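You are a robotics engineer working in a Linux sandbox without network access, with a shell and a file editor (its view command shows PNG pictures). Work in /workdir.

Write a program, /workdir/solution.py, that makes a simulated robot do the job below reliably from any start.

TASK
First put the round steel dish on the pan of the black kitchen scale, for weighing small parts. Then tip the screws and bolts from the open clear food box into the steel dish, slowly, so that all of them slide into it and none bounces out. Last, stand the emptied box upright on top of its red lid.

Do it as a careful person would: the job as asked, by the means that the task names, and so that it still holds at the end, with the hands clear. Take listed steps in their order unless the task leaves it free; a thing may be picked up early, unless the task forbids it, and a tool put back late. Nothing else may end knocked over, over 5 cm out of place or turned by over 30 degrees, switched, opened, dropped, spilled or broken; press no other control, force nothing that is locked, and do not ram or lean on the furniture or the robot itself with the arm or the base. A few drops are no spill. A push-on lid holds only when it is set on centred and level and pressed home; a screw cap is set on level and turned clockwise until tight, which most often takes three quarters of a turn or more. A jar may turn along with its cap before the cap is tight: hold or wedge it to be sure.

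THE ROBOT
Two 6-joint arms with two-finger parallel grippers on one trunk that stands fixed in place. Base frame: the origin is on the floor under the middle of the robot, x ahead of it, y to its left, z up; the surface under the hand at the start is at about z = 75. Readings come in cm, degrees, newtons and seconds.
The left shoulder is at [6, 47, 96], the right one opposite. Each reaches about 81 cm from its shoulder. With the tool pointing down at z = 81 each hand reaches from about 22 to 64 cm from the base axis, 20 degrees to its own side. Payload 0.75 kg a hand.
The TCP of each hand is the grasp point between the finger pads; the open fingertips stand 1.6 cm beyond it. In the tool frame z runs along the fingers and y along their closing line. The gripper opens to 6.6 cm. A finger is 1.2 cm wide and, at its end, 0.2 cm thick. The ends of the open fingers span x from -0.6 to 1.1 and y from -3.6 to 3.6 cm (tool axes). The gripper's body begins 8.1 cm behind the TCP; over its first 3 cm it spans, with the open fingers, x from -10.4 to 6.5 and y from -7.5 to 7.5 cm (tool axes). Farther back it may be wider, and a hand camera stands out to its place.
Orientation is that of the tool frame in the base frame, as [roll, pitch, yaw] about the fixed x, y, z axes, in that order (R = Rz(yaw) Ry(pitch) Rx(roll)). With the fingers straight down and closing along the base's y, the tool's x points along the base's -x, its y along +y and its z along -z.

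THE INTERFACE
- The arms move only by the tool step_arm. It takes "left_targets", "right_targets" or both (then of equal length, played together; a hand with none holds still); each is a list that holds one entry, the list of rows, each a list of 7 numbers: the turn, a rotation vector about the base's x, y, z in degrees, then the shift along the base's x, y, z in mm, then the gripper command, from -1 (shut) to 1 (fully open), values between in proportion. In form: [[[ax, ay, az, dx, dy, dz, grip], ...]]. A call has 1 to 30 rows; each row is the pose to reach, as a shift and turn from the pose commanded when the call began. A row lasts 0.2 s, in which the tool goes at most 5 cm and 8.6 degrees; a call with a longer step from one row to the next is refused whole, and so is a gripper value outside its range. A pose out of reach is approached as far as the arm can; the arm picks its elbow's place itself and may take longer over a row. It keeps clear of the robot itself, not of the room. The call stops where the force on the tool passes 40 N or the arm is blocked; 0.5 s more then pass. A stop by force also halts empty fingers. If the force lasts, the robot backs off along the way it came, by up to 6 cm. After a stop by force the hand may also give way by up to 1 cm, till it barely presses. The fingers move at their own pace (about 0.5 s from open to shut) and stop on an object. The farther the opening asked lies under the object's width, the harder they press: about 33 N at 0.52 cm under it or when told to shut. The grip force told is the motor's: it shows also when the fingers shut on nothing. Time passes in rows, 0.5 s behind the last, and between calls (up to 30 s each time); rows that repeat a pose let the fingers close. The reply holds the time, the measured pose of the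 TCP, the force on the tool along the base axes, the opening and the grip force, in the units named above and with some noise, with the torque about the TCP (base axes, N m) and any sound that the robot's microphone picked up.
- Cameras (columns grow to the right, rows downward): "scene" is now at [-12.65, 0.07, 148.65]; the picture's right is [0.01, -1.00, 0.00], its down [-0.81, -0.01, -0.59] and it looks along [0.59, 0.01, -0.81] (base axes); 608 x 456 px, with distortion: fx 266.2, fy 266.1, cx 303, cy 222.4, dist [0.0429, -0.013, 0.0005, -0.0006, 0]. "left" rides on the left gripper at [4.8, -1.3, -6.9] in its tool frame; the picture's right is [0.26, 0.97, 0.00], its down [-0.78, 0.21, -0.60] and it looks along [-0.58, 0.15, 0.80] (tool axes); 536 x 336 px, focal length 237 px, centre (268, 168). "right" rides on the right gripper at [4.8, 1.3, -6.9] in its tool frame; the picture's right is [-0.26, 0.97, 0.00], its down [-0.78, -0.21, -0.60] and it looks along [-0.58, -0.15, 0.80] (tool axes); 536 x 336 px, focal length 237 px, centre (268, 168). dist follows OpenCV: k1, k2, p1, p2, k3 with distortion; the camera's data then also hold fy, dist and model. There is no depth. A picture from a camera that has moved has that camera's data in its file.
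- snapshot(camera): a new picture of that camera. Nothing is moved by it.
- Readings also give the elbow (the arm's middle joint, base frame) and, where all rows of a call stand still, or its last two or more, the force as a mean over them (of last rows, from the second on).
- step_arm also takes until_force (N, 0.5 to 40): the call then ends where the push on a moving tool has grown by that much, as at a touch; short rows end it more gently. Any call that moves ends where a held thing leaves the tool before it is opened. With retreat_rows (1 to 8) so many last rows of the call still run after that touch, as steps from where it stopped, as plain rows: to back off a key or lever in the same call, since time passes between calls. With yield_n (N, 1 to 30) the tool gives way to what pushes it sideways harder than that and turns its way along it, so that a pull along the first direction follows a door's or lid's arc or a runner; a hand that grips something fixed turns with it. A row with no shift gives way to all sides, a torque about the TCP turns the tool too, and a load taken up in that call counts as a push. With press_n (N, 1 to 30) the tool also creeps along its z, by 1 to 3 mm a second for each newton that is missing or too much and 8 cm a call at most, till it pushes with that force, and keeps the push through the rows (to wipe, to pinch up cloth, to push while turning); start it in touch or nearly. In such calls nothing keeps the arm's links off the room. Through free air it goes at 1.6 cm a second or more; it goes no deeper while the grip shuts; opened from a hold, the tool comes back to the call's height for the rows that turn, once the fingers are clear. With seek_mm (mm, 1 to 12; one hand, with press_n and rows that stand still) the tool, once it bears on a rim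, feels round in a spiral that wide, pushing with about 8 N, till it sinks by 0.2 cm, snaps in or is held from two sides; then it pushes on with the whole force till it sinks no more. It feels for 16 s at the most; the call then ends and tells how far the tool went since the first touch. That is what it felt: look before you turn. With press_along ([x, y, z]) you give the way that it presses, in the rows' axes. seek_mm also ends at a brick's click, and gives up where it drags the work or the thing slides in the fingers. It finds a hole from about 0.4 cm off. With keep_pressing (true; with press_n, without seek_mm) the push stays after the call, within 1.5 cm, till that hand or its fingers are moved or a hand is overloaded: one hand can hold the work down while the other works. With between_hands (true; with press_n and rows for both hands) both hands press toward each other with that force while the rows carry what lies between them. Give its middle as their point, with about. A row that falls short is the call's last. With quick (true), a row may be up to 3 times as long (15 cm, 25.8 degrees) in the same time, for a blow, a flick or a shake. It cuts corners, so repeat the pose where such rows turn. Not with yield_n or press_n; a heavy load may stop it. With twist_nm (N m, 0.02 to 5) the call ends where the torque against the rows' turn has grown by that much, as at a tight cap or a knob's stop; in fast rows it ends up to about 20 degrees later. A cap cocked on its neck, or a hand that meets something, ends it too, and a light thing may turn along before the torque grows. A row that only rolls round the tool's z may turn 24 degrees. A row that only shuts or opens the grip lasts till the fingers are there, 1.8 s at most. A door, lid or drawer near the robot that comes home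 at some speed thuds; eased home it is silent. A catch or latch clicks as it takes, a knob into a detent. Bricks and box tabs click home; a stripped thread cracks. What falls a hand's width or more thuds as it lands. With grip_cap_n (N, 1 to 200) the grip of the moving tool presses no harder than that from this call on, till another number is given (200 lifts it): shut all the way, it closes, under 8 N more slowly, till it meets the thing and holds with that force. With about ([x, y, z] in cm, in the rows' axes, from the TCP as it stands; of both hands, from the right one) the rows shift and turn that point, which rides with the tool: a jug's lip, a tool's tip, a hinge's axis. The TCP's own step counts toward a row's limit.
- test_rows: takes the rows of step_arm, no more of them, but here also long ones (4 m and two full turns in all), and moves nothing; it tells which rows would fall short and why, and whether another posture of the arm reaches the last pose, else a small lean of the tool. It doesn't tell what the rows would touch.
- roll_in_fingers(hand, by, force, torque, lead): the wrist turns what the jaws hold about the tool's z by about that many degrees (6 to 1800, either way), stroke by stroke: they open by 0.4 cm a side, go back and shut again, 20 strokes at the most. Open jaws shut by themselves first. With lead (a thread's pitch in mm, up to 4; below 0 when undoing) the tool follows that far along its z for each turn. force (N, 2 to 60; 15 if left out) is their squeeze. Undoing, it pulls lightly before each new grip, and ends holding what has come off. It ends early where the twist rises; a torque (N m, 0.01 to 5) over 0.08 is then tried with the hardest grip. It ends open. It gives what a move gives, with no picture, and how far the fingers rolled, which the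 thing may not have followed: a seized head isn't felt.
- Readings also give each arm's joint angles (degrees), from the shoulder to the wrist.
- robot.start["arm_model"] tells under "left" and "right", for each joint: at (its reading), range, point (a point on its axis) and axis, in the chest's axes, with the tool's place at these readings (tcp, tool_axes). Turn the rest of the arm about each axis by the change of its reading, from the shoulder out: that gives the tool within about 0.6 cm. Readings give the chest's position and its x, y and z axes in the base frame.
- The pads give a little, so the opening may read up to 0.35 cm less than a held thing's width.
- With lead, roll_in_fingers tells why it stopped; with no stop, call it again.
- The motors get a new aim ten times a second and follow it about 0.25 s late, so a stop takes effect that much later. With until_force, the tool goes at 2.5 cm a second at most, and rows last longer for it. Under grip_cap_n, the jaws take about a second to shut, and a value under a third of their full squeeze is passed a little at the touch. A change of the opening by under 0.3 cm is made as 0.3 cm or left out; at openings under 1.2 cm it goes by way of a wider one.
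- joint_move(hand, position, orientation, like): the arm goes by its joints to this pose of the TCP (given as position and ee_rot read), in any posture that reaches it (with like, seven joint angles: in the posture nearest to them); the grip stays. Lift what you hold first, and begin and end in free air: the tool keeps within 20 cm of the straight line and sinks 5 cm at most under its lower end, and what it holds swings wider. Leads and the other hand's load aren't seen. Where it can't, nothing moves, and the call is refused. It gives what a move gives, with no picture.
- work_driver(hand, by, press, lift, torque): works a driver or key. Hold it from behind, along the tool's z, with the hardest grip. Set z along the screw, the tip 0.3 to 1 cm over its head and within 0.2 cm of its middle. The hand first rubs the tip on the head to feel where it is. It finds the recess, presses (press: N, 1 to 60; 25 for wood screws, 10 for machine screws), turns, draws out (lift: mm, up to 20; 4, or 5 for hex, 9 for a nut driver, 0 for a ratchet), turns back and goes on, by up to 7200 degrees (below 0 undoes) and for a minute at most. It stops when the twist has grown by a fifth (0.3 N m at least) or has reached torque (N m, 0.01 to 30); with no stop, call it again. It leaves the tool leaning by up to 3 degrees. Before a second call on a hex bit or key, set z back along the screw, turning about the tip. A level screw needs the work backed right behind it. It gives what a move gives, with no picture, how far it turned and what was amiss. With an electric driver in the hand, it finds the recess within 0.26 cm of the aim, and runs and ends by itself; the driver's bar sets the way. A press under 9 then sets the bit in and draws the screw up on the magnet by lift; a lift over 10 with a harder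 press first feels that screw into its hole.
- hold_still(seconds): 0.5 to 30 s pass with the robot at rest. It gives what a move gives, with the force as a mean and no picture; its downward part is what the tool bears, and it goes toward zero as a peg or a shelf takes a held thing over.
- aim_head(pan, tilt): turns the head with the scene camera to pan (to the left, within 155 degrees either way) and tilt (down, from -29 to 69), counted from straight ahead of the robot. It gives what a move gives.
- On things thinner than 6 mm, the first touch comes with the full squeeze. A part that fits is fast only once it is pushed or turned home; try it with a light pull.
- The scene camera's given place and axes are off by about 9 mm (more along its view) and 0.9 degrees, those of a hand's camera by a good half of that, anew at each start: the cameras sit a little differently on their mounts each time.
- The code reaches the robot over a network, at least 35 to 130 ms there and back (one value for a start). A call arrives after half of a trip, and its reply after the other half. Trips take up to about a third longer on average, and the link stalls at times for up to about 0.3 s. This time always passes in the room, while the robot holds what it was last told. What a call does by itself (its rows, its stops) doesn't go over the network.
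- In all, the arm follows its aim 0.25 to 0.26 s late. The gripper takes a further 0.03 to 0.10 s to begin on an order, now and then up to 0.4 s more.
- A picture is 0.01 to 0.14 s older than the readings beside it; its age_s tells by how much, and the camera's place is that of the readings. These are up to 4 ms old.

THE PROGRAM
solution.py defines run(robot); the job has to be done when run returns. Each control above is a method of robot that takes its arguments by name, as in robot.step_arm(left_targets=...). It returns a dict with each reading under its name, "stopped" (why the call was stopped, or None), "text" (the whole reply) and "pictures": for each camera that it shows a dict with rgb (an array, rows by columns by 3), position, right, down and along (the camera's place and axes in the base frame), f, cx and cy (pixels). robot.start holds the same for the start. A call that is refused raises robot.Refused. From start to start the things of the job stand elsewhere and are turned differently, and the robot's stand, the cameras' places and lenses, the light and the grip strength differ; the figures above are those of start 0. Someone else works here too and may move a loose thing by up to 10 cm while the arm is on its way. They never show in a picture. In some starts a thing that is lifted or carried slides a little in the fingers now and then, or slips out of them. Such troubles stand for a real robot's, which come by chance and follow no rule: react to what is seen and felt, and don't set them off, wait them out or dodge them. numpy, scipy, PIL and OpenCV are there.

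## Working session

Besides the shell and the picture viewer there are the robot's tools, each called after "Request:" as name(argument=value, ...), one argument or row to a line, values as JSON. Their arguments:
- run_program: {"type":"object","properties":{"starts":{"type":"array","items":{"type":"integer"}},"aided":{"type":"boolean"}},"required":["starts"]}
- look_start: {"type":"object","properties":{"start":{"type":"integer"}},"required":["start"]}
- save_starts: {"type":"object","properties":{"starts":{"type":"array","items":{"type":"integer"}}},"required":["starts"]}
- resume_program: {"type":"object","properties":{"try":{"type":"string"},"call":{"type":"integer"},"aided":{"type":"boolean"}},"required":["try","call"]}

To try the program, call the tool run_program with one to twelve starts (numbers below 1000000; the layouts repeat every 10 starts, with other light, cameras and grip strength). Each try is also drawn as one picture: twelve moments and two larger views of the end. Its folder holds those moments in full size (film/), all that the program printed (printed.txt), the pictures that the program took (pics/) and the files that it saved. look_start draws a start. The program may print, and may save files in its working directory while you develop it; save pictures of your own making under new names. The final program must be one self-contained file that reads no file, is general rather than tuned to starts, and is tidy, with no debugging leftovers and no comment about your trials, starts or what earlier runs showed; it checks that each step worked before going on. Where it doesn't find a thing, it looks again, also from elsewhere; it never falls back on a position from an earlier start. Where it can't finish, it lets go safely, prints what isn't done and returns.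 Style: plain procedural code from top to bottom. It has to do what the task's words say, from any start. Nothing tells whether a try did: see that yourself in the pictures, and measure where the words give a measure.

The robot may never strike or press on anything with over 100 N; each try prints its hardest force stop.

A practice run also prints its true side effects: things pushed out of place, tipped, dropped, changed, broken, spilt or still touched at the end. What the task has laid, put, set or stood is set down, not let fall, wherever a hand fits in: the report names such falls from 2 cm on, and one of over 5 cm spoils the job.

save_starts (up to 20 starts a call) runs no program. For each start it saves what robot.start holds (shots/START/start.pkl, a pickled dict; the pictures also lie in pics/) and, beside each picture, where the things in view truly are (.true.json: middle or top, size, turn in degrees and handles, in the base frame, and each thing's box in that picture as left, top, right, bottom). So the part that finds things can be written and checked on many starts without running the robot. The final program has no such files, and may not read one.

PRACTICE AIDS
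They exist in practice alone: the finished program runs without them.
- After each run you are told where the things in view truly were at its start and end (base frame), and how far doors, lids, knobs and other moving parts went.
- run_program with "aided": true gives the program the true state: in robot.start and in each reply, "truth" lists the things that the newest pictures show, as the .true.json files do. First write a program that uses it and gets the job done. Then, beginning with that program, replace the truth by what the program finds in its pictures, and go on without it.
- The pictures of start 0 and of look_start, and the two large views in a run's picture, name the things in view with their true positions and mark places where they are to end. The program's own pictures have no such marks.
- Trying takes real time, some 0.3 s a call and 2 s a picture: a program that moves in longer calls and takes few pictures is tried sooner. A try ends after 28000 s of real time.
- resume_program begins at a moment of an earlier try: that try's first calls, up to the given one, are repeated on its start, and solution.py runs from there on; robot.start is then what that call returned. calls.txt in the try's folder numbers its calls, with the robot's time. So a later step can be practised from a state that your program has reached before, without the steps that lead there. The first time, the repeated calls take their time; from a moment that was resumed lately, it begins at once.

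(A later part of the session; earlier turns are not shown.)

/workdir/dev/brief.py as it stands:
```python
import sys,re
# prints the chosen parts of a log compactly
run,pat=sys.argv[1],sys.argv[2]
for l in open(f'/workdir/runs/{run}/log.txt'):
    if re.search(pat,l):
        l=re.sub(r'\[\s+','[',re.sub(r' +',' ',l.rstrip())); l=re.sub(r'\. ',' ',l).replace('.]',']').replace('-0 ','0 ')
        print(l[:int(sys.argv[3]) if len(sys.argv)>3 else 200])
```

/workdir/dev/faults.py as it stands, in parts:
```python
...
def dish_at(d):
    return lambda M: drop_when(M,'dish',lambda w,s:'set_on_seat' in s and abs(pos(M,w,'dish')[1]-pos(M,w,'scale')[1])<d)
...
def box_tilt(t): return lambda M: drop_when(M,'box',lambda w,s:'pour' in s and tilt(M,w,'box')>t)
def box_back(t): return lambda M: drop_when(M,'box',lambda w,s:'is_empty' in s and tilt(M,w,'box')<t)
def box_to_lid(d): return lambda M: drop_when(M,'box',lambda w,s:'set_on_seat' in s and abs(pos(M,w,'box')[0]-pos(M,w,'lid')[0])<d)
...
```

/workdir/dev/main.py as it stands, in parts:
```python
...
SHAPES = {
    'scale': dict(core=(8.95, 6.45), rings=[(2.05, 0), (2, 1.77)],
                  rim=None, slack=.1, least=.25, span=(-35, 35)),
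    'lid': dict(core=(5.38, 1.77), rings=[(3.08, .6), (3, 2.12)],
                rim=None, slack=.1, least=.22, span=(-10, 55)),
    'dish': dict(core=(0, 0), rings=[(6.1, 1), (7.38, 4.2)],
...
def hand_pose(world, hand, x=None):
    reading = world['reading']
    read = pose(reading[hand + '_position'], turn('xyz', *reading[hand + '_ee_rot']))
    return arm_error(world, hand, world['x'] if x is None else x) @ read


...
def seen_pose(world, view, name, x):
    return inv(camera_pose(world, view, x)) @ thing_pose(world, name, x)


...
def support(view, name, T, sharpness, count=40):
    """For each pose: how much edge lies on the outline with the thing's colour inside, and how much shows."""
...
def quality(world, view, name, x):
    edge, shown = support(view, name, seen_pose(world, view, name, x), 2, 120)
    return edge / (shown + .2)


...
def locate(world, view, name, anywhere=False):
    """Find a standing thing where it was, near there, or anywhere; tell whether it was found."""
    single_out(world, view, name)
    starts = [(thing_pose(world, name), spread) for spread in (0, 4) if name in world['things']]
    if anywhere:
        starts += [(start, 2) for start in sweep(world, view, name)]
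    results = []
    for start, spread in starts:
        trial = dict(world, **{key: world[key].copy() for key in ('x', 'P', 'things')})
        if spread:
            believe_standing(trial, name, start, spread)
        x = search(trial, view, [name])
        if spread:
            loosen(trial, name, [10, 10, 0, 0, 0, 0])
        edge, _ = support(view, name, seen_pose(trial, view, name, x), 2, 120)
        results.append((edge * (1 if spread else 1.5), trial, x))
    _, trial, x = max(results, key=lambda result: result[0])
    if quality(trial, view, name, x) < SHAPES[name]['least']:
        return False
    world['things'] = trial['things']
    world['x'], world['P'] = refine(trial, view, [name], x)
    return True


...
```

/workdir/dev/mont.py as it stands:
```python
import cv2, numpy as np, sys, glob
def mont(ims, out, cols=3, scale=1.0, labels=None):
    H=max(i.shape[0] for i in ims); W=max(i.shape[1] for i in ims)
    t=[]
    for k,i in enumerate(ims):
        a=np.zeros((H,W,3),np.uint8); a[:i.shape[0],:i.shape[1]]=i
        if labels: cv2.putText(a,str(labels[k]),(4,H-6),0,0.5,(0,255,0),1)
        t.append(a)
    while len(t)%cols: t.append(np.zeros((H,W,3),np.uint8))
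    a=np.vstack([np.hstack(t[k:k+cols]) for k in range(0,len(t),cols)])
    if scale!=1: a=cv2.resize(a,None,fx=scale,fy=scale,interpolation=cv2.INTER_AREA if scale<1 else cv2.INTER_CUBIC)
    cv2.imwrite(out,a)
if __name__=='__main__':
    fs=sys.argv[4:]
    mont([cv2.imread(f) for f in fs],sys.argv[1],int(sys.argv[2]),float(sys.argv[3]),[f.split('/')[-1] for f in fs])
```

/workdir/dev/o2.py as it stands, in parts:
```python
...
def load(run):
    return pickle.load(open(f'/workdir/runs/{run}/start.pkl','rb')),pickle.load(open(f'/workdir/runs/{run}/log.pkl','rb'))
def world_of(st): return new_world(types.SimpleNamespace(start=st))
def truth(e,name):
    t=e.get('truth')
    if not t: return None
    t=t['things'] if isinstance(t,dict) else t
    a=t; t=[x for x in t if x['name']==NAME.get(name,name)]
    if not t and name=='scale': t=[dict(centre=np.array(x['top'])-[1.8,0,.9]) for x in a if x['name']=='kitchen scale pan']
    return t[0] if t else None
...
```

```bash
cd /workdir && python - <<'E'
p='dev/main.py'; s=open(p).read()
s=s.replace("""        edge, _ = support(view, name, seen_pose(trial, view, name, x), 2, 120)
        results.append((edge * (1 if spread else 1.5), trial, x))
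    _, trial, x = max(results, key=lambda result: result[0])
    if quality(trial, view, name, x) < SHAPES[name]['least']:
""","""        edge, _ = support(view, name, seen_pose(trial, view, name, x), 2, 120)
        doubt = 1.3 if spread else 1
        results.append((edge / doubt, quality(trial, view, name, x) / doubt, trial, x))
    _, fit, trial, x = max(results, key=lambda result: result[0])
    if fit < SHAPES[name]['least']:
""")
open(p,'w').write(s)
E
python dev/brief.py 015_start40 'LOOK.*(survey|left pick)|locate.*box' 150 | sed -n '9,34p'; python dev/brief.py 015_start41 'LOOK.*(survey|left pick)|locate.*box' 150 | sed -n '9,14p';  python dev/brief.py 015_start42 'c[0-9]+ l make_safe' 190 | head -8
cat > dev/plan.json <<'E'
{"50":"box_tilt(4)","53":"box_tilt(10)","52":"box_back(30)","54":"box_to_lid(7)","55":"box_to_lid(3)","51":"dish_at(11)","58":"blind","57":"blind","59":"shifted"}
E
```

```text
#16 call 121 t195.7 LOOK scene survey
 locate True b41 b43 b43 b37 b19 | box [33.1 13.6 77.4] h11 t16 ERR [-0.2 0.3 -0.6] true t0 low 75.0
#17 call 126 t207.3 LOOK left pick_up/close_in
 locate True b16 b36 | box [42.9 16.4 78.9] h10 t9 ERR [9.6 3.1 0.9] true t0 low 75.0
#18 call 131 t213.8 LOOK left pick_up/close_in
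 locate True b3 b26 | box [36.8 14.2 78 ] h13 t0 ERR [3.5 0.9 0 ] true t0 low 75.0
#19 call 134 t217.3 LOOK left pick_up/close_in
 locate True b23 b28 | box [36.8 14.2 78 ] h13 t0 ERR [3.5 0.9 0 ] true t0 low 75.0
#20 call 137 t221.0 LOOK left pick_up/close_in
 locate True b23 b43 | box [36.5 19.4 76.8] h7 t35 ERR [3.2 6.1 -1.2] true t0 low 75.0
#21 call 142 t227.3 LOOK left pick_up/close_in
 locate True b11 b31 | box [34.3 13.4 78.1] h14 t0 ERR [1 0.1 0.1] true t0 low 75.0
#22 call 150 t239.2 LOOK scene survey
 locate True b37 b42 b42 b35 b19 | box [33 13.7 78.1] h13 t0 ERR [-0.3 0.4 0.1] true t0 low 75.0
#23 call 155 t250.6 LOOK left pick_up/close_in
 locate True b24 b26 | box [33.1 13.6 78.1] h13 t0 ERR [-0.2 0.3 0.1] true t0 low 75.0
#24 call 158 t254.2 LOOK left pick_up/close_in
 locate True b35 b30 | box [33.2 13.6 78 ] h13 t0 ERR [-0.1 0.3 0 ] true t0 low 75.0
#35 call 248 t398.0 LOOK scene survey
 locate True b47 b46 b47 b19 b47 | box [57.4 20.3 80.2] h-92 t3 ERR [0.2 0.5 0.1] true t6 low 76.2
#16 call 119 t204.8 LOOK scene survey
 locate True b24 b21 b23 b18 b18 | box [32.5 11.9 78.6] h19 t39 ERR [-0.4 -1.6 -0.5] true t81 low 74.1
#17 call 125 t218.2 LOOK left pick_up/close_in
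 locate True b11 b29 | box [46.9 13.6 79.2] h17 t11 ERR [14 0.1 0.1] true t81 low 74.1
#18 call 130 t225.4 LOOK left pick_up/close_in
 locate False b8 b15 | box [46.9 13.6 79.2] h17 t11 ERR [14 0.1 0.1] true t81 low 74.1
 c131 l make_safe [0 0 0 0 0 0] n4 -> [24.9 39.7 104.7] F[-8 2 -8] o6.6
 c132 l make_safe [0.1 0.3 0.3 0.5 -1.3 -0.5] n2 -> [24.9 40 105.3] F[0 -1 -8] o6.6
 c162 l make_safe [0 0 0 0 0 0] n4 -> [28.9 5.8 92.5] F[-5 10 -1] o2.29
 c163 l make_safe [-0.7 1.2 7.9 0 0 0 ] n5 -> [28.2 7.1 100.3] F[0 1 -9] o2.29
 c164 l make_safe [0 0 0 0 0 0] n4 -> [28.2 7.1 100.4] F[1 0 -9] o6.6
 c165 l make_safe [0 0 0 0 0 0] n4 -> [28.2 7.1 100.5] F[0 0 -7] o6.6
 c166 l make_safe [-1.1 11 1.5 3 1.3 -5 ] n6 -> [27.2 17.9 102.5] F[8 -13 3] o6.6
 c167 l make_safe [-1.1 11.1 1.3 3.4 1.2 -5 ] n6 -> [25.9 29.1 104.1] F[9 -9 5] o6.6
```

View /workdir/runs/015_start42/film.png

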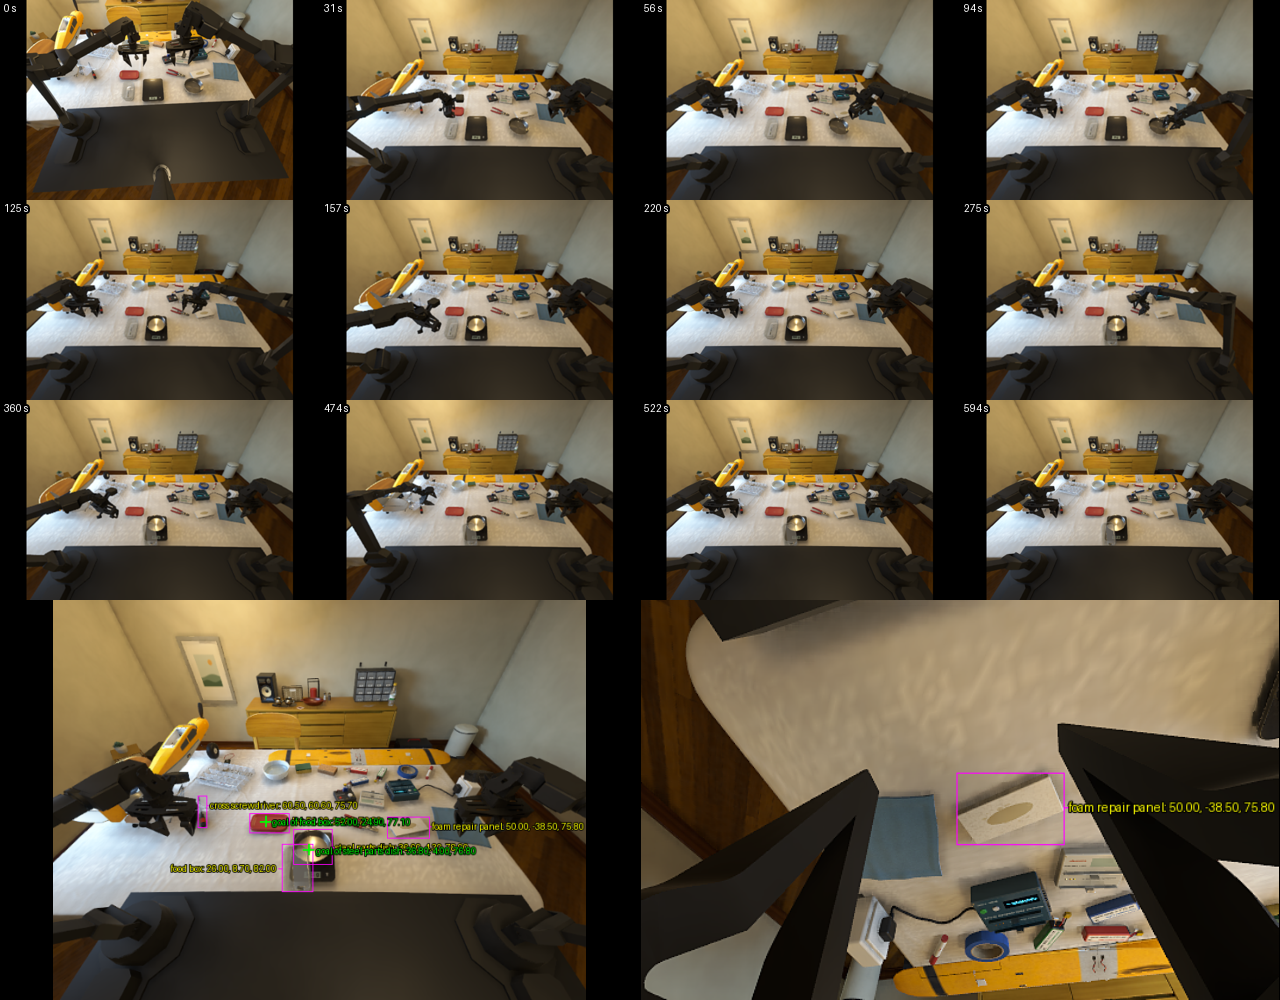

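```bash
cd /workdir && cat > dev/v8.py <<'E'
import sys,glob,os; sys.path.insert(0,'/workdir/dev')
from o2 import *
for p in sorted(glob.glob('/workdir/runs/01*/log.pkl')):
    run=os.path.basename(os.path.dirname(p)); st,L=load(run); last={}; out=[]; rel={}
    for i,e in enumerate(L):
        for n in SHAPES:
            t=truth(e,n)
            if not t: continue
            c=np.array(t['centre'])
            if n in e['w']['holder']:
                last.pop(n,None)
                h=e['w']['holder'][n]; w=world_of(st); w.update(e['after'] if 'after' in e else e['w']); w['reading']=e['r']
                r=(inv(hand_pose(w,h))@np.r_[c,1])[:3]
                rel.setdefault(n,[]).append(r)
                continue
            if n in last and norm(c-last[n])>1.5: out.append(f"{n} moved {norm(c-last[n]):.0f} at #{i} {e['tag']}")
            last[n]=c
    sl={n:round(float(max(norm(a-r[0]) for a in r)),1) for n,r in rel.items()}
    print(run,sl,out)
E
OMP_NUM_THREADS=1 python dev/v8.py
```

```text
010_start11 {'dish': 0.3, 'box': 0.7} []
010_start12 {'dish': 0.1, 'box': 1.9} []
010_start14 {'dish': 0.1, 'box': 0.6} []
010_start15 {'dish': 0.1, 'box': 0.5} []
011_start20 {'dish': 0.3, 'box': 0.8} []
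011_start21 {'dish': 0.1, 'box': 1.8} []
011_start22 {'dish': 0.1, 'box': 0.9} []
011_start23 {'dish': 0.9, 'box': 0.7} ['dish moved 9 at #9 pick_up/close_in']
011_start24 {'dish': 0.2, 'box': 0.9} []
011_start25 {'dish': 0.2, 'box': 0.7} []
011_start26 {'dish': 0.1, 'box': 0.7} []
011_start27 {'dish': 0.4, 'box': 0.2} []
011_start28 {'dish': 0.1, 'box': 0.6} []
011_start29 {'dish': 0.3, 'box': 0.7} []
012_start30 {'dish': 0.6, 'box': 2.1} []
013_start31 {'dish': 1.5, 'box': 1.4} []
013_start32 {'dish': 0.1, 'box': 0.2} []
013_start33 {'dish': 0.3, 'box': 0.0} []
013_start34 {'dish': 0.2, 'box': 0.6} []
013_start35 {'dish': 0.2, 'box': 0.6} ['dish moved 10 at #9 pick_up/close_in']
013_start36 {'dish': 0.2, 'box': 0.6} []
013_start37 {'dish': 1.1, 'box': 1.3} []
014_start12 {'dish': 0.1, 'box': 1.0} []
015_start40 {'dish': 0.3, 'box': 1.2} []
015_start41 {'dish': 0.1, 'box': 0.0} []
015_start42 {'dish': 0.1, 'box': 0.0} []
015_start43 {'dish': 0.3, 'box': 0.9} ['box moved 8 at #34 pick_up/close_in']
015_start44 {'dish': 0.2, 'box': 1.0} []
015_start45 {'dish': 0.4, 'box': 1.3} []
015_start46 {'dish': 0.7, 'box': 1.2} ['dish moved 8 at #9 pick_up/close_in']
015_start47 {'dish': 1.2, 'box': 0.7} []
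015_start48 {'dish': 0.3, 'box': 0.5} []
015_start49 {'dish': 0.6, 'box': 1.0} []
```

```bash
cd /workdir && awk '/^#32 /,/^#37 /' runs/015_start43/log.txt | grep -v 'locate.*\(scale\|lid\|dish\)' | sed 's/  */ /g' | cut -c1-170 | head -30
```

```text
#32 call 214 t352.9 LOOK scene survey
 locate True b35 b34 b33 b17 b18 | box [28.8 22.5 78.5] h-10 t16 ERR [-0.6 0.3 0.5] true t0 low 75.0
 c215 l pick_up [ -5.1 -9.7 -8.8 8.9 -19. -6.5] n7 -> [19.9 30.9 95.3] F[ 0 -1 6] o6.6
 c216 l pick_up [ -5. -10.5 -8.6 7.7 -19.7 -8.6] n7 -> [15.1 21.2 86.8] F[ 2 11 1] o6.6
 c217 l pick_up [-0.3 -0.7 -0.1 -1.5 0.2 -1. ] n2 -> [15. 20.2 86.5] F[1 9 4] o6.6
#33 call 219 t363.4 LOOK left pick_up/close_in
 locate True b8 b43 | box [39.9 30. 76.4] h-31 t18 ERR [10.5 7.8 -1.6] true t0 low 75.0
 c220 l pick_up [ 8.8 6.4 2.1 -3.2 15.9 -9.5] n6 -> [23.3 26.2 89. ] F[ 4 -11 -3] o6.6
 c221 l pick_up [ 9.2 6.8 1.7 -1.2 15.7 -10. ] n6 -> [32.5 32.6 90.4] F[-10 5 -2] o6.6
 c222 l pick_up [-0. 0.3 0.2 1.5 0.7 0.2] n2 -> [32.5 33. 90.5] F[-8 6 -3] o6.6
#34 call 224 t370.1 LOOK left pick_up/close_in
 locate True b11 b32 | box [34.7 28.4 78. ] h-9 t0 ERR [0.4 0.1 0. ] true t0 low 75.0
 c225 l pick_up [ -9.7 -5.1 -1.4 -0.5 -18.2 21.2] n7 -> [22.9 28.5 89.2] F[2 0 5] o6.6
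 c226 l pick_up [ 0. -0.6 0. -1.8 -1.6 -0.7] n2 -> [22.9 27.8 89.4] F[ 5 -11 -2] o6.6
#35 call 228 t375.1 LOOK left pick_up/close_in
 locate True b31 b31 | box [34.5 28.5 78. ] h-9 t0 ERR [0.2 0.2 0. ] true t0 low 75.0
 c229 l pick_up [ 5.9 -3.4 -4.3 0.4 0.4 -0.1] n5 -> [28.7 24.4 85. ] F[-6 10 4] o6.6
#36 call 231 t378.8 LOOK left pick_up/close_in
 locate True b34 b33 | box [34.4 28.5 78. ] h-9 t0 ERR [0.1 0.2 0. ] true t0 low 75.0
 c232 l pick_up [ 2.5 0.5 -5.2 -0.3 0. -0. ] n7 -> [31.3 25.1 79.9] F[-5 6 6] o6.6
 c233 l pick_up [0. 0. 0. 0. 0. 0.] n4 -> [31.5 25. 79.9] F[-6 5 4] o0.31
 c234 l pick_up [0. 0. 4.3 0.2 0.1 0. ] n6 -> [31.4 25. 84.1] F[ 0 2 -11] o0.31 box [34.3 28.6 82.3] h-8 t0 ERR [ 0. 0.4 -0. ] true t1 low 79.2
 c235 r pour [ 4. 8.4 -3.6 4.4 -2.8 27.9] n7 -> [ 29. -31.7 101.2] F[-9 -7 -4] o6.58
 screws [[36.4, 12.9, 78.5], [39.7, 13.0, 78.5]]
 c236 r pour [ 3.9 8.3 -3.5 4.5 -3.1 27.8] n7 -> [ 32.9 -23.4 97.6] F[-9 -9 -3] o6.58
 screws [[36.4, 12.9, 78.5], [39.7, 13.0, 78.5]]
 c237 r pour [ 3.9 8.4 -3.4 4.4 -3.3 27.7] n7 -> [ 37.1 -15.2 94.2] F[-12 -11 -2] o6.58
 screws [[36.4, 12.9, 78.5], [39.7, 13.0, 78.5]]
 c238 r pour [ 3.7 8.5 -3.4 3.8 -4. 27.6] n7 -> [40.7 -6.7 90.6] F[-14 -15 -2] o6.58
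 screws [[36.4, 12.9, 78.5], [39.7, 13.0, 78.5]]
```

Request:
run_program(
  starts=[50,51,52,53,54,55,57,58,59],
  aided=true,
)

```text
start 50: the program ran to its end; ended at 388 s after 243 calls; force stops 0; side effects: none; picture: runs/016_start50/film.png
truly, at the start (base frame, cm): steel parts dish middle [36.4, -27.5, 77.1], turned -144.0 degrees; kitchen scale pan top [41.8, -1.0, 76.8], turned -90.0 degrees; food box middle [38.0, 18.0, 78.0], turned 0.0 degrees; steel bolt middle [38.3, 19.2, 75.6], turned -90.0 degrees; nylon wing screw middle [41.0, 18.0, 75.7], turned -90.0 degrees; nylon wing screw middle [32.6, 17.1, 75.7], turned -90.0 degrees; lid middle [57.0, 19.9, 76.3], turned -90.0 degrees; kitchen scale tare button middle [31.4, -6.5, 76.9], slid to -0.0 (shut 0.0, open 0.2); kitchen scale middle [40.0, -1.0, 75.9], turned -90.0 degrees; pliers middle [55.8, -21.7, 75.8], turned -118.0 degrees
truly, at the end (base frame, cm): steel parts dish middle [41.4, -1.1, 78.9], turned -139.0 degrees; kitchen scale pan top [41.8, -1.0, 76.8], turned -90.0 degrees; food box middle [57.0, 19.5, 80.0], turned -90.0 degrees; steel bolt middle [43.6, 3.5, 78.5], turned 40.0 degrees; brass bolt middle [43.8, -1.8, 78.5], turned -141.0 degrees; nylon wing screw middle [46.3, 0.6, 78.5], turned 9.0 degrees; nylon wing screw middle [38.5, -1.2, 78.5], turned -89.0 degrees; lid middle [57.0, 19.9, 76.3], turned -90.0 degrees; foam repair panel middle [55.0, -43.5, 75.8], turned -76.0 degrees; kitchen scale tare button middle [31.4, -6.5, 76.9], slid to -0.0 (shut 0.0, open 0.2)
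truly, parts that move: kitchen scale tare button slides from 0 (shut) to 2 (open) mm: -0 at the start, -0 to -0 on the way, -0 at the end; servo tester knob turns from -120 (shut) to 120 (open) degrees: -120 at the start, -120 to -120 on the way, -120 at the end; servo tester power button slides from 0 (shut) to 2 (open) mm: -0 at the start, -0 to -0 on the way, -0 at the end; servo arm turns from -60 (shut) to 60 (open) degrees: -60 at the start, -60 to -60 on the way, -60 at the end; compartment box lid turns from 0 (shut) to 181 (open) degrees: 181 at the start, 181 to 181 on the way, 181 at the end
scenario box_tilt(4)
FAULT drop box [33.4 12.9 84.5]
Setback: the held thing left the tool (injected)
Done.

start 51: the program ran to its end; ended at 296 s after 174 calls; force stops 5, the hardest at 40 N; side effects: none; picture: runs/016_start51/film.png
truly, at the start (base frame, cm): steel parts dish middle [33.8, -27.7, 77.1], turned 20.0 degrees; kitchen scale pan top [41.8, -1.0, 76.8], turned -90.0 degrees; food box middle [38.0, 18.0, 78.0], turned 0.0 degrees; steel bolt middle [38.3, 19.2, 75.6], turned -90.0 degrees; brass bolt middle [35.2, 19.2, 75.6], turned -90.0 degrees; nylon wing screw middle [41.0, 18.0, 75.7], turned -90.0 degrees; nylon wing screw middle [32.6, 17.1, 75.7], turned -90.0 degrees; lid middle [57.0, 19.9, 76.3], turned -90.0 degrees; kitchen scale middle [40.0, -1.0, 75.9], turned -90.0 degrees; kitchen scale tare button middle [31.4, -6.5, 76.9], slid to -0.0 (shut 0.0, open 0.2); pliers middle [55.8, -21.7, 75.8], turned -118.0 degrees
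truly, at the end (base frame, cm): steel parts dish middle [38.7, -12.1, 78.2], turned 24.0 degrees; kitchen scale pan top [41.8, -1.0, 76.8], turned -90.0 degrees; food box middle [38.0, 18.0, 78.0], turned 0.0 degrees; steel bolt middle [38.3, 19.2, 75.6], turned -90.0 degrees; nylon wing screw middle [41.0, 18.0, 75.7], turned -90.0 degrees; lid middle [57.0, 19.9, 76.3], turned -90.0 degrees; foam repair panel middle [55.0, -43.5, 75.8], turned -76.0 degrees; kitchen scale tare button middle [31.4, -6.5, 76.9], slid to -0.0 (shut 0.0, open 0.2)
truly, parts that move: kitchen scale tare button slides from 0 (shut) to 2 (open) mm: -0 at the start, -0 to -0 on the way, -0 at the end; servo tester knob turns from -120 (shut) to 120 (open) degrees: -120 at the start, -120 to -120 on the way, -120 at the end; servo tester power button slides from 0 (shut) to 2 (open) mm: -0 at the start, -0 to -0 on the way, -0 at the end; servo arm turns from -60 (shut) to 60 (open) degrees: -60 at the start, -60 to -60 on the way, -60 at the end
scenario dish_at(11)
FAULT drop dish [ 38.5 -11.6  79.2]
Setback: the held thing left the tool (injected)
Setback: stopped in row 2 (right hand): the force on the tool passed its limit at 40 N (the readings are from after the stop); the commanded pose is now the measured one
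Setback: stopped in row 2 (right hand): the force on the tool passed its limit at 40 N (the readings are from after the stop); the commanded pose is now the measured one
Setback: stopped in row 7 (right hand): the force on the tool passed its limit at 40 N (the readings are from after the stop); the commanded pose is now the measured one
Setback: stopped in row 7 (right hand): the force on the tool passed its limit at 40 N (the readings are from after the stop); the commanded pose is now the measured one
Setback: stopped in row 2 (right hand): the force on the tool passed its limit at 40 N (the readings are from after the stop); the commanded pose is now the measured one
Not done: the dish is not on the pan; the box was not seen empty; the box is not on its lid

start 52: the program ran to its end; ended at 461 s after 291 calls; force stops 0; side effects: none; picture: runs/016_start52/film.png
truly, at the start (base frame, cm): steel parts dish middle [35.2, -29.0, 77.1], turned 86.0 degrees; kitchen scale pan top [36.8, 4.0, 76.8], turned -90.0 degrees; food box middle [33.0, 23.0, 78.0], turned 0.0 degrees; steel bolt middle [33.3, 24.2, 75.6], turned -90.0 degrees; brass bolt middle [30.2, 24.2, 75.6], turned -90.0 degrees; nylon wing screw middle [36.0, 23.0, 75.7], turned -90.0 degrees; nylon wing screw middle [27.6, 22.1, 75.7], turned -90.0 degrees; lid middle [52.0, 24.9, 76.3], turned -90.0 degrees; kitchen scale middle [35.0, 4.0, 75.9], turned -90.0 degrees; kitchen scale tare button middle [26.4, -1.5, 76.9], slid to -0.0 (shut 0.0, open 0.2); pliers middle [50.8, -16.7, 75.8], turned -118.0 degrees; foam repair panel middle [50.0, -38.5, 75.8], turned -76.0 degrees
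truly, at the end (base frame, cm): steel parts dish middle [36.3, 4.4, 78.9], turned 91.0 degrees; kitchen scale pan top [36.8, 4.0, 76.8], turned -90.0 degrees; food box middle [52.0, 24.7, 80.1], turned -91.0 degrees; steel bolt middle [37.9, 5.2, 78.5], turned 3.0 degrees; brass bolt middle [38.9, 9.2, 78.5], turned 22.0 degrees; nylon wing screw middle [41.5, 4.6, 78.5], turned 174.0 degrees; lid middle [52.0, 24.9, 76.3], turned -90.0 degrees; foam repair panel middle [50.0, -38.5, 75.8], turned -76.0 degrees
truly, parts that move: kitchen scale tare button slides from 0 (shut) to 2 (open) mm: -0 at the start, -0 to -0 on the way, -0 at the end; servo tester knob turns from -120 (shut) to 120 (open) degrees: -120 at the start, -120 to -120 on the way, -120 at the end; servo tester power button slides from 0 (shut) to 2 (open) mm: -0 at the start, -0 to -0 on the way, -0 at the end; servo arm turns from -60 (shut) to 60 (open) degrees: -60 at the start, -60 to -60 on the way, -60 at the end; charger mode button slides from 0 (shut) to 2 (open) mm: -0 at the start, -0 to -0 on the way, -0 at the end; right box catch turns from 0 (shut) to 80 (open) degrees: 80 at the start, 80 to 80 on the way, 80 at the end; compartment box lid turns from 0 (shut) to 181 (open) degrees: 181 at the start, 181 to 181 on the way, 181 at the end
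scenario box_back(30)
FAULT drop box [29.2 18.2 86. ]
Setback: the held thing left the tool (injected)
Setback: the fingers missed the wall of the box
Done.

start 53: the program ran to its end; ended at 977 s after 546 calls; force stops 0; side effects: food box tipped; food box was dropped, not set down; picture: runs/016_start53/film.png
truly, at the start (base frame, cm): steel parts dish middle [25.6, -19.9, 77.1], turned -93.0 degrees; kitchen scale pan top [36.8, 9.0, 76.8], turned -90.0 degrees; food box middle [33.0, 28.0, 78.0], turned 0.0 degrees; steel bolt middle [33.3, 29.2, 75.6], turned -90.0 degrees; brass bolt middle [30.2, 29.2, 75.6], turned -90.0 degrees; nylon wing screw middle [36.0, 28.0, 75.7], turned -90.0 degrees; nylon wing screw middle [27.6, 27.1, 75.7], turned -90.0 degrees; lid middle [52.0, 29.9, 76.3], turned -90.0 degrees; kitchen scale tare button middle [26.4, 3.5, 76.9], slid to -0.0 (shut 0.0, open 0.2); kitchen scale middle [35.0, 9.0, 75.9], turned -90.0 degrees; pliers middle [50.8, -11.7, 75.8], turned -118.0 degrees
truly, at the end (base frame, cm): steel parts dish middle [36.8, 9.2, 78.9], turned -94.0 degrees; kitchen scale pan top [36.8, 9.0, 76.8], turned -90.0 degrees; food box middle [28.2, 23.4, 79.1], turned 19.0 degrees; nylon wing screw middle [32.0, 22.8, 75.6], turned -73.0 degrees; lid middle [52.0, 29.9, 76.3], turned -90.0 degrees; foam repair panel middle [50.0, -33.5, 75.8], turned -76.0 degrees; cleaning rag middle [51.7, -56.8, 75.3], its own corners [[43.9, -44.7, 75.3], [39.6, -63.9, 75.3], [58.9, -68.3, 75.4], [63.3, -49.1, 75.3]], 100% lying open; kitchen scale middle [35.0, 9.0, 75.9], turned -90.0 degrees
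truly, parts that move: kitchen scale tare button slides from 0 (shut) to 2 (open) mm: -0 at the start, -0 to -0 on the way, -0 at the end; servo tester knob turns from -120 (shut) to 120 (open) degrees: -120 at the start, -120 to -120 on the way, -120 at the end; servo tester power button slides from 0 (shut) to 2 (open) mm: -0 at the start, -0 to -0 on the way, -0 at the end; servo arm turns from -60 (shut) to 60 (open) degrees: -60 at the start, -60 to -60 on the way, -60 at the end; right box catch turns from 0 (shut) to 80 (open) degrees: 80 at the start, 80 to 80 on the way, 80 at the end; compartment box lid turns from 0 (shut) to 181 (open) degrees: 181 at the start, 181 to 181 on the way, 181 at the end
scenario box_tilt(10)
FAULT drop box [29.1 18.5 85.5]
Setback: the held thing left the tool (injected)
Setback: the box does not stay in one place
Setback: the box does not stay in one place
Setback: the box does not stay in one place
Setback: the box does not stay in one place
Setback: the box does not stay in one place
Not done: the box was not seen empty; the box is not on its lid

start 54: the program ran to its end; ended at 527 s after 343 calls; force stops 0; side effects: none; picture: runs/016_start54/film.png
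truly, at the start (base frame, cm): steel parts dish middle [37.8, -21.3, 77.1], turned -121.0 degrees; kitchen scale pan top [41.8, -1.0, 76.8], turned -90.0 degrees; food box middle [38.0, 18.0, 78.0], turned 0.0 degrees; steel bolt middle [38.3, 19.2, 75.6], turned -90.0 degrees; brass bolt middle [35.2, 19.2, 75.6], turned -90.0 degrees; nylon wing screw middle [41.0, 18.0, 75.7], turned -90.0 degrees; nylon wing screw middle [32.6, 17.1, 75.7], turned -90.0 degrees; lid middle [57.0, 19.9, 76.3], turned -90.0 degrees; kitchen scale tare button middle [31.4, -6.5, 76.9], slid to -0.0 (shut 0.0, open 0.2); kitchen scale middle [40.0, -1.0, 75.9], turned -90.0 degrees; pliers middle [55.8, -21.7, 75.8], turned -118.0 degrees
truly, at the end (base frame, cm): steel parts dish middle [41.4, -0.8, 78.9], turned -124.0 degrees; kitchen scale pan top [41.8, -1.0, 76.8], turned -90.0 degrees; food box middle [48.6, 20.5, 79.1], turned -82.0 degrees; lid middle [57.0, 19.9, 76.3], turned -90.0 degrees; foam repair panel middle [55.0, -43.5, 75.8], turned -76.0 degrees; kitchen scale tare button middle [31.4, -6.5, 76.9], slid to -0.0 (shut 0.0, open 0.2)
truly, parts that move: kitchen scale tare button slides from 0 (shut) to 2 (open) mm: -0 at the start, -0 to -0 on the way, -0 at the end; servo tester knob turns from -120 (shut) to 120 (open) degrees: -120 at the start, -120 to -120 on the way, -120 at the end; servo tester power button slides from 0 (shut) to 2 (open) mm: -0 at the start, -0 to -0 on the way, -0 at the end; servo arm turns from -60 (shut) to 60 (open) degrees: -60 at the start, -60 to -60 on the way, -60 at the end; compartment box lid turns from 0 (shut) to 181 (open) degrees: 181 at the start, 181 to 181 on the way, 181 at the end
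scenario box_to_lid(7)
FAULT drop box [51.2 20.5 79.8]
Setback: the held thing left the tool (injected)
Setback: the fingers missed the wall of the box
Setback: the fingers missed the wall of the box
Setback: the fingers missed the wall of the box
Setback: the fingers missed the wall of the box
Setback: the fingers missed the wall of the box
Not done: the box is not on its lid

start 55: the program ran to its end; ended at 380 s after 230 calls; force stops 1, the hardest at 40 N; side effects: none; picture: runs/016_start55/film.png
truly, at the start (base frame, cm): steel parts dish middle [32.2, -20.5, 77.1], turned -62.0 degrees; kitchen scale pan top [36.8, 4.0, 76.8], turned -90.0 degrees; food box middle [33.0, 23.0, 78.0], turned 0.0 degrees; steel bolt middle [33.3, 24.2, 75.6], turned -90.0 degrees; brass bolt middle [30.2, 24.2, 75.6], turned -90.0 degrees; nylon wing screw middle [36.0, 23.0, 75.7], turned -90.0 degrees; nylon wing screw middle [27.6, 22.1, 75.7], turned -90.0 degrees; lid middle [52.0, 24.9, 76.3], turned -90.0 degrees; kitchen scale tare button middle [26.4, -1.5, 76.9], slid to -0.0 (shut 0.0, open 0.2); kitchen scale middle [35.0, 4.0, 75.9], turned -90.0 degrees; pliers middle [50.8, -16.7, 75.8], turned -118.0 degrees
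truly, at the end (base frame, cm): steel parts dish middle [36.5, 4.4, 78.9], turned -53.0 degrees; kitchen scale pan top [36.8, 4.0, 76.8], turned -90.0 degrees; food box middle [52.0, 24.7, 80.0], turned -91.0 degrees; lid middle [52.0, 25.0, 76.3], turned -90.0 degrees; foam repair panel middle [50.0, -38.5, 75.8], turned -76.0 degrees
truly, parts that move: kitchen scale tare button slides from 0 (shut) to 2 (open) mm: -0 at the start, -0 to -0 on the way, -0 at the end; servo tester knob turns from -120 (shut) to 120 (open) degrees: -120 at the start, -120 to -120 on the way, -120 at the end; servo tester power button slides from 0 (shut) to 2 (open) mm: -0 at the start, -0 to -0 on the way, -0 at the end; servo arm turns from -60 (shut) to 60 (open) degrees: -60 at the start, -60 to -60 on the way, -60 at the end; compartment box lid turns from 0 (shut) to 181 (open) degrees: 181 at the start, 181 to 181 on the way, 181 at the end
scenario box_to_lid(3)
FAULT drop box [52.2 25.3 79.8]
Setback: the held thing left the tool (injected)
Done.

start 57: the program ran to its end; ended at 537 s after 321 calls; force stops 0; side effects: none; picture: runs/016_start57/film.png
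truly, at the start (base frame, cm): steel parts dish middle [38.0, -27.2, 77.1], turned -119.0 degrees; kitchen scale pan top [41.8, -1.0, 76.8], turned -90.0 degrees; food box middle [38.0, 18.0, 78.0], turned 0.0 degrees; steel bolt middle [38.3, 19.2, 75.6], turned -90.0 degrees; brass bolt middle [35.2, 19.2, 75.6], turned -90.0 degrees; nylon wing screw middle [41.0, 18.0, 75.7], turned -90.0 degrees; nylon wing screw middle [32.6, 17.1, 75.7], turned -90.0 degrees; lid middle [57.0, 19.9, 76.3], turned -90.0 degrees; kitchen scale tare button middle [31.4, -6.5, 76.9], slid to -0.0 (shut 0.0, open 0.2); kitchen scale middle [40.0, -1.0, 75.9], turned -90.0 degrees; pliers middle [55.8, -21.7, 75.8], turned -118.0 degrees
truly, at the end (base frame, cm): steel parts dish middle [40.9, -0.9, 78.9], turned -124.0 degrees; kitchen scale pan top [41.8, -1.0, 76.8], turned -90.0 degrees; food box middle [57.3, 19.7, 80.1], turned -92.0 degrees; lid middle [57.0, 19.9, 76.3], turned -90.0 degrees; foam repair panel middle [55.0, -43.5, 75.8], turned -76.0 degrees; kitchen scale tare button middle [31.4, -6.5, 76.9], slid to -0.0 (shut 0.0, open 0.2)
truly, parts that move: kitchen scale tare button slides from 0 (shut) to 2 (open) mm: -0 at the start, -0 to -0 on the way, -0 at the end; right box catch turns from 0 (shut) to 80 (open) degrees: 80 at the start, 80 to 80 on the way, 80 at the end; servo tester knob turns from -120 (shut) to 120 (open) degrees: -120 at the start, -120 to -120 on the way, -120 at the end; servo tester power button slides from 0 (shut) to 2 (open) mm: -0 at the start, -0 to -0 on the way, -0 at the end; servo arm turns from -60 (shut) to 60 (open) degrees: -60 at the start, -60 to -60 on the way, -60 at the end; compartment box lid turns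 from 0 (shut) to 181 (open) degrees: 181 at the start, 181 to 181 on the way, 181 at the end
scenario blind
FAULT blind ('survey', 'scale')
FAULT blind ('survey', 'lid')
FAULT blind ('survey', 'dish')
FAULT blind ('survey', 'box')
FAULT blind ('close_in', 'dish')
FAULT blind ('close_in', 'box')
FAULT blind ('set_on_seat', 'lid')
Setback: the lid is not where it was
Done.

start 58: the program ran to its end; ended at 799 s after 463 calls; force stops 0; side effects: none; picture: runs/016_start58/film.png
truly, at the start (base frame, cm): steel parts dish middle [29.0, -30.3, 77.1], turned -134.0 degrees; kitchen scale pan top [36.8, 4.0, 76.8], turned -90.0 degrees; food box middle [33.0, 23.0, 78.0], turned 0.0 degrees; steel bolt middle [33.3, 24.2, 75.6], turned -90.0 degrees; brass bolt middle [30.2, 24.2, 75.6], turned -90.0 degrees; nylon wing screw middle [36.0, 23.0, 75.7], turned -90.0 degrees; nylon wing screw middle [27.6, 22.1, 75.7], turned -90.0 degrees; lid middle [52.0, 24.9, 76.3], turned -90.0 degrees; kitchen scale middle [35.0, 4.0, 75.9], turned -90.0 degrees; kitchen scale tare button middle [26.4, -1.5, 76.9], slid to -0.0 (shut 0.0, open 0.2); pliers middle [50.8, -16.7, 75.8], turned -118.0 degrees
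truly, at the end (base frame, cm): steel parts dish middle [35.7, 4.1, 78.9], turned -135.0 degrees; kitchen scale pan top [36.8, 4.0, 76.8], turned -90.0 degrees; food box middle [35.1, 24.0, 78.0], turned -2.0 degrees; steel bolt middle [41.0, 25.9, 75.6], turned 29.0 degrees; brass bolt middle [39.0, 27.0, 75.6], turned -97.0 degrees; nylon wing screw middle [40.9, 25.1, 75.7], turned 23.0 degrees; nylon wing screw middle [38.5, 26.6, 75.7], turned 71.0 degrees; lid middle [52.0, 24.9, 76.3], turned -90.0 degrees; foam repair panel middle [50.0, -38.5, 75.8], turned -76.0 degrees
truly, parts that move: kitchen scale tare button slides from 0 (shut) to 2 (open) mm: -0 at the start, -0 to -0 on the way, -0 at the end; right box catch turns from 0 (shut) to 80 (open) degrees: 80 at the start, 80 to 80 on the way, 80 at the end; servo tester power button slides from 0 (shut) to 2 (open) mm: -0 at the start, -0 to -0 on the way, -0 at the end; servo tester knob turns from -120 (shut) to 120 (open) degrees: -120 at the start, -120 to -120 on the way, -120 at the end; servo arm turns from -60 (shut) to 60 (open) degrees: -60 at the start, -60 to -60 on the way, -60 at the end
scenario blind
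FAULT blind ('survey', 'scale')
FAULT blind ('survey', 'lid')
FAULT blind ('survey', 'dish')
FAULT blind ('survey', 'box')
FAULT blind ('close_in', 'dish')
FAULT blind ('close_in', 'box')
Setback: the dish is not where it was
Setback: the dish is not where it was
Setback: the dish is not where it was
Setback: the dish is not where it was
Setback: the dish is not where it was
Setback: the dish is not where it was
Not done: the box was not seen empty; the box is not on its lid

start 59: the program ran to its end; ended at 310 s after 188 calls; force stops 0; side effects: none; picture: runs/016_start59/film.png
truly, at the start (base frame, cm): steel parts dish middle [28.9, -25.9, 77.1], turned -179.0 degrees; kitchen scale pan top [36.8, -1.0, 76.8], turned -90.0 degrees; food box middle [33.0, 18.0, 78.0], turned 0.0 degrees; steel bolt middle [33.3, 19.2, 75.6], turned -90.0 degrees; brass bolt middle [30.2, 19.2, 75.6], turned -90.0 degrees; nylon wing screw middle [36.0, 18.0, 75.7], turned -90.0 degrees; nylon wing screw middle [27.6, 17.1, 75.7], turned -90.0 degrees; lid middle [52.0, 19.9, 76.3], turned -90.0 degrees; kitchen scale middle [35.0, -1.0, 75.9], turned -90.0 degrees; pliers middle [50.8, -21.7, 75.8], turned -118.0 degrees; foam repair panel middle [50.0, -43.5, 75.8], turned -76.0 degrees; servo tester knob middle [68.0, -19.2, 78.6], turned to -120.0 degrees (shut -120.0, open 120.0)
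truly, at the end (base frame, cm): steel parts dish middle [35.9, -1.0, 78.9], turned -158.0 degrees; kitchen scale pan top [36.8, -1.0, 76.8], turned -90.0 degrees; food box middle [52.1, 19.8, 80.0], turned -90.0 degrees; steel bolt middle [37.9, 3.3, 78.5], turned -3.0 degrees; brass bolt middle [35.8, 2.6, 78.6], turned -111.0 degrees; nylon wing screw middle [40.0, 0.6, 78.5], turned -114.0 degrees; nylon wing screw middle [36.5, 3.6, 78.5], turned 168.0 degrees; lid middle [52.0, 20.0, 76.3], turned -90.0 degrees; foam repair panel middle [50.0, -43.5, 75.8], turned -76.0 degrees; cross screwdriver middle [60.6, 55.6, 75.7], turned 120.0 degrees; pliers middle [50.8, -21.7, 75.8], turned -118.0 degrees; kitchen scale tare button middle [26.4, -6.5, 76.9], slid to -0.0 (shut 0.0, open 0.2)
truly, parts that move: servo tester knob turns from -120 (shut) to 120 (open) degrees: -120 at the start, -120 to -120 on the way, -120 at the end; kitchen scale tare button slides from 0 (shut) to 2 (open) mm: -0 at the start, -0 to -0 on the way, -0 at the end; servo tester power button slides from 0 (shut) to 2 (open) mm: -0 at the start, -0 to -0 on the way, -0 at the end; servo arm turns from -60 (shut) to 60 (open) degrees: -60 at the start, -60 to -60 on the way, -60 at the end; compartment box lid turns from 0 (shut) to 181 (open) degrees: 181 at the start, 181 to 181 on the way, 181 at the end
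scenario shifted
FAULT shifted scale
FAULT shifted box
FAULT shifted lid
Done.
```

```bash
cd /workdir && echo == 51; python dev/brief.py 016_start51 'locate.*dish|passed its limit' 150 | sed -n '4,10p'; echo == 54; python dev/brief.py 016_start54 'LOOK.*(survey|left pick)|locate.*box|l pick_up .0 0 0|l pick_up .0\. 0\. 0\.' 150 | sed -n '10,30p'; echo == 55; grep -B4 -A3 'passed its limit' runs/016_start55/log.txt | sed 's/  */ /g' | cut -c1-190; echo == 58; python dev/brief.py 016_start58 'LOOK|locate|observe' 135 | sed -n '1,62p' | grep -v LOOK
```

```text
== 51
 locate True d43 d27 d24 d20 d18 | dish [39.1 -12.4 77.5] h0 t14 ERR [0.4 -0.3 -0.7] true t17 low 73.4
 locate True d39 d33 | dish [38.9 -12.3 78.1] h0 t15 ERR [0.2 -0.2 -0.1] true t17 low 73.4
 locate True d45 d34 | dish [38.8 -12.3 78.2] h0 t15 ERR [0.1 -0.2 0 ] true t17 low 73.4
 c88 r pick_up [-0.1 0.3 -0.5 0.1 0.3 0.3] n2 -> [39 -19.5 78.4] F[0 0 3] o6.56 stops so far: 1, the hardest at 40 N stopped in row 2 (right hand): th
 locate True d41 d22 d22 d18 d20 | dish [38.8 -12.3 78.2] h0 t15 ERR [0.1 -0.2 0 ] true t17 low 73.4
 locate True d38 d31 | dish [38.9 -12.3 78.2] h0 t16 ERR [0.2 -0.2 0 ] true t17 low 73.4
 locate True d46 d35 | dish [38.9 -12.3 78.2] h0 t16 ERR [0.2 -0.2 0 ] true t17 low 73.4
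== 54
#24 call 176 t282.1 LOOK scene survey
 locate True b49 b42 b42 b42 b25 | box [47.8 20.4 80.6] h-82 t21 ERR [-0.8 -0.1 1.5] true t21 low 74.7
#25 call 182 t296.3 LOOK left pick_up/close_in
 locate True b40 b17 | box [48.9 20.8 79.3] h-81 t21 ERR [0.3 0.3 0.2] true t21 low 74.7
#26 call 185 t299.4 LOOK left pick_up/close_in
 locate True b40 b18 | box [48.9 20.8 79.3] h-81 t22 ERR [0.3 0.3 0.2] true t21 low 74.7
#27 call 189 t304.4 LOOK left pick_up/close_in
 locate True b36 b22 | box [49 20.8 79.3] h-81 t21 ERR [0.4 0.3 0.2] true t21 low 74.7
 c194 l pick_up [0 0 0 0 0 0] n4 -> [43.1 23.9 82.9] F[-10 6 6] o0.0
#28 call 208 t332.4 LOOK scene survey
 locate True b49 b42 b40 b42 b33 | box [47.8 20.3 80.7] h-81 t22 ERR [-0.8 -0.2 1.6] true t21 low 74.7
#29 call 214 t346.4 LOOK left pick_up/close_in
 locate True b39 b18 | box [49 20.8 79.3] h-81 t22 ERR [0.4 0.3 0.2] true t21 low 74.7
#30 call 217 t349.6 LOOK left pick_up/close_in
 locate True b40 b18 | box [49 20.8 79.3] h-81 t22 ERR [0.4 0.3 0.2] true t21 low 74.7
#31 call 221 t354.6 LOOK left pick_up/close_in
 locate True b37 b23 | box [49 20.8 79.2] h-81 t22 ERR [0.4 0.3 0.1] true t21 low 74.7
 c226 l pick_up [0 0 0 0 0 0] n4 -> [43.4 23.9 82.9] F[-8 5 3] o0.0
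#32 call 241 t382.6 LOOK scene survey
 locate True b50 b42 b43 b43 b31 | box [47.9 20.4 80.6] h-81 t21 ERR [-0.7 -0.1 1.5] true t21 low 74.7
#33 call 247 t396.4 LOOK left pick_up/close_in
== 55
 c171 l make_safe [0. 0. 0. 0. 0. 0.] n4 -> [31.5 19.9 81.9] F[ 1 -3 0] o2.35
 c172 l make_safe [-3.4 -1.2 7.1 0. 0. 0. ] n5 -> [28.6 20.7 86.9] F[ 11 11 -32] o2.35
 c173 l make_safe [0. 0. 0. 0. 0. 0.] n4 -> [28.6 20.7 87. ] F[ 10 12 -31] o6.6
 c174 l make_safe [0. 0. 0. 0. 0. 0.] n4 -> [28.6 20.6 87.1] F[ 10 12 -30] o6.6
 c175 l make_safe [0. 0. 6.9 0. 0. 0. ] n4 -> [28.6 20.7 87.8] F[ 3 -5 3] o6.6 stops so far: 1, the hardest at 40 N stopped in row 3 (left hand): the force on the tool passed its limit at 40
 c176 r make_safe [0. 0. 0. 0. 0. 0.] n4 -> [28.8 9.9 96.5] F[-3 -8 -2] o6.6 stops so far: 1, the hardest at 40 N
 c177 r make_safe [ -1. -12.5 2.1 -3.7 4.8 -20.4] n7 -> [28. -2.4 99.1] F[ 8 17 1] o6.6 stops so far: 1, the hardest at 40 N
 c178 r make_safe [ -1. -12.5 2. -3.6 5. -20.4] n7 -> [ 26.7 -15.1 101.7] F[ 7 13 2] o6.6 stops so far: 1, the hardest at 40 N
== 58
 locate True s52 s25 s47 | scale [37 4.8 75.9] h2 t0 ERR [2 0.8 0 ] true t0 low 75.0
 locate True l64 l55 l38 | lid [50.6 22.9 76.3] h-93 t3 ERR [-1.4 -2 0 ] true t3 low 75.0
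 locate True d50 d29 d24 | dish [29.6 -30.9 77.1] h0 t0 ERR [0.6 -0.6 0 ] true t0 low 75.0
 locate True b25 b29 b31 | box [32.4 21.7 78 ] h-2 t0 ERR [-0.6 -1.3 0 ] true t0 low 75.0
 observe ['scale', 'lid', 'box'] s35 l48 d0 b25 | scale [37.5 3.1 75.9] h-1 t0 ERR [2.5 -0.9 0 ] true t0 low 75.0 | lid [51.5 23.6 76.4
 observe ['scale', 'lid', 'dish', 'box'] s31 l54 d37 b23 | scale [38 4 75.9] h1 t0 ERR [3 0 -0] true t0 low 75.0 | lid [52.3 24.9 76.3]
 observe ['scale', 'lid', 'box'] s38 l56 d0 b22 | scale [38.1 4.1 75.9] h1 t0 ERR [3.1 0.1 0 ] true t0 low 75.0 | lid [52.4 25 76.3] h-
 observe ['lid', 'box'] s21 l65 d0 b31 | scale [38 4.2 75.9] h1 t0 ERR [3 0.2 0 ] true t0 low 75.0 | lid [52.4 25 76.3] h-90 t3 ERR [0.
 observe ['scale', 'lid', 'box'] s36 l61 d0 b34 | scale [37.7 3.9 75.9] h0 t0 ERR [2.7 -0.1 0 ] true t0 low 75.0 | lid [52.3 24.6 76.3]
 observe ['scale', 'dish', 'box'] s27 l0 d44 b32 | scale [37.6 3.8 75.9] h0 t0 ERR [2.6 -0.2 0 ] true t0 low 75.0 | lid [52.3 24.5 76.3
 observe ['scale', 'dish', 'box'] s34 l0 d38 b18 | scale [37.4 3.9 75.9] h0 t0 ERR [2.4 -0.1 0 ] true t0 low 75.0 | lid [52.3 24.6 76.3
 locate True d49 d49 d49 d24 d24 | dish [29.3 -30.6 77.1] h0 t0 ERR [0.3 -0.3 0 ] true t0 low 75.0
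 locate True d43 d44 | dish [29.4 -30.4 77.1] h0 t0 ERR [0.4 -0.1 0 ] true t0 low 75.0
 locate True d49 d45 | dish [29.4 -30.3 77.1] h0 t0 ERR [0.4 0 0 ] true t0 low 75.0
 observe ['dish'] d42 | dish [29 -30 81.7] h0 t4 ERR [-0.2 -0.4 -0.2] true t3 low 79.3
 observe ['dish'] d48 | dish [39.7 4.2 81.3] h-1 t3 ERR [1.2 -0.5 -0.5] true t0 low 79.7
 locate True s45 s45 | scale [37.4 4.1 75.9] h0 t0 ERR [2.4 0.1 0 ] true t0 low 75.0
 observe ['dish'] d45 | dish [39.9 4.1 81.5] h-10 t3 ERR [2.8 -0.2 -1.3] true t3 low 80.3
 locate True s44 s44 | scale [37.4 4.1 75.9] h0 t0 ERR [2.4 0.1 0 ] true t0 low 75.0
 observe ['dish'] d43 | dish [39.3 4.4 81.7] h-12 t3 ERR [3 0 -1.9] true t5 low 80.7
 locate True s42 s42 | scale [37.4 4.1 75.9] h0 t0 ERR [2.4 0.1 0 ] true t0 low 75.0
 locate True s52 s59 s58 s49 s58 | scale [37.4 4.1 75.9] h0 t0
 locate True l18 l66 l65 l66 l66 | lid [54.2 24.9 76.5] h-90 t4 ERR [2.2 0 0.2] true t3 low 75.0
 locate True d49 d49 d49 d17 d20 | dish [37.6 4 78.9] h0 t0 ERR [1.9 -0.1 0 ] true t0 low 76.8
 locate True b27 b32 b31 b32 b12 | box [33.3 22.9 78.1] h0 t0 ERR [0.3 -0.1 0.1] true t0 low 75.0
 locate True b30 b31 b31 b27 b20 | box [33.3 22.9 78.1] h0 t0 ERR [0.3 -0.1 0.1] true t0 low 75.0
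 locate True b27 b28 | box [33.3 22.9 78.1] h0 t0 ERR [0.3 -0.1 0.1] true t0 low 75.0
 locate True b31 b31 | box [33.4 22.9 78.1] h0 t0 ERR [0.4 -0.1 0.1] true t0 low 75.0
 observe ['box'] b40 | box [33 22.7 83 ] h1 t2 ERR [-0.2 -0.1 0.4] true t1 low 79.5
```

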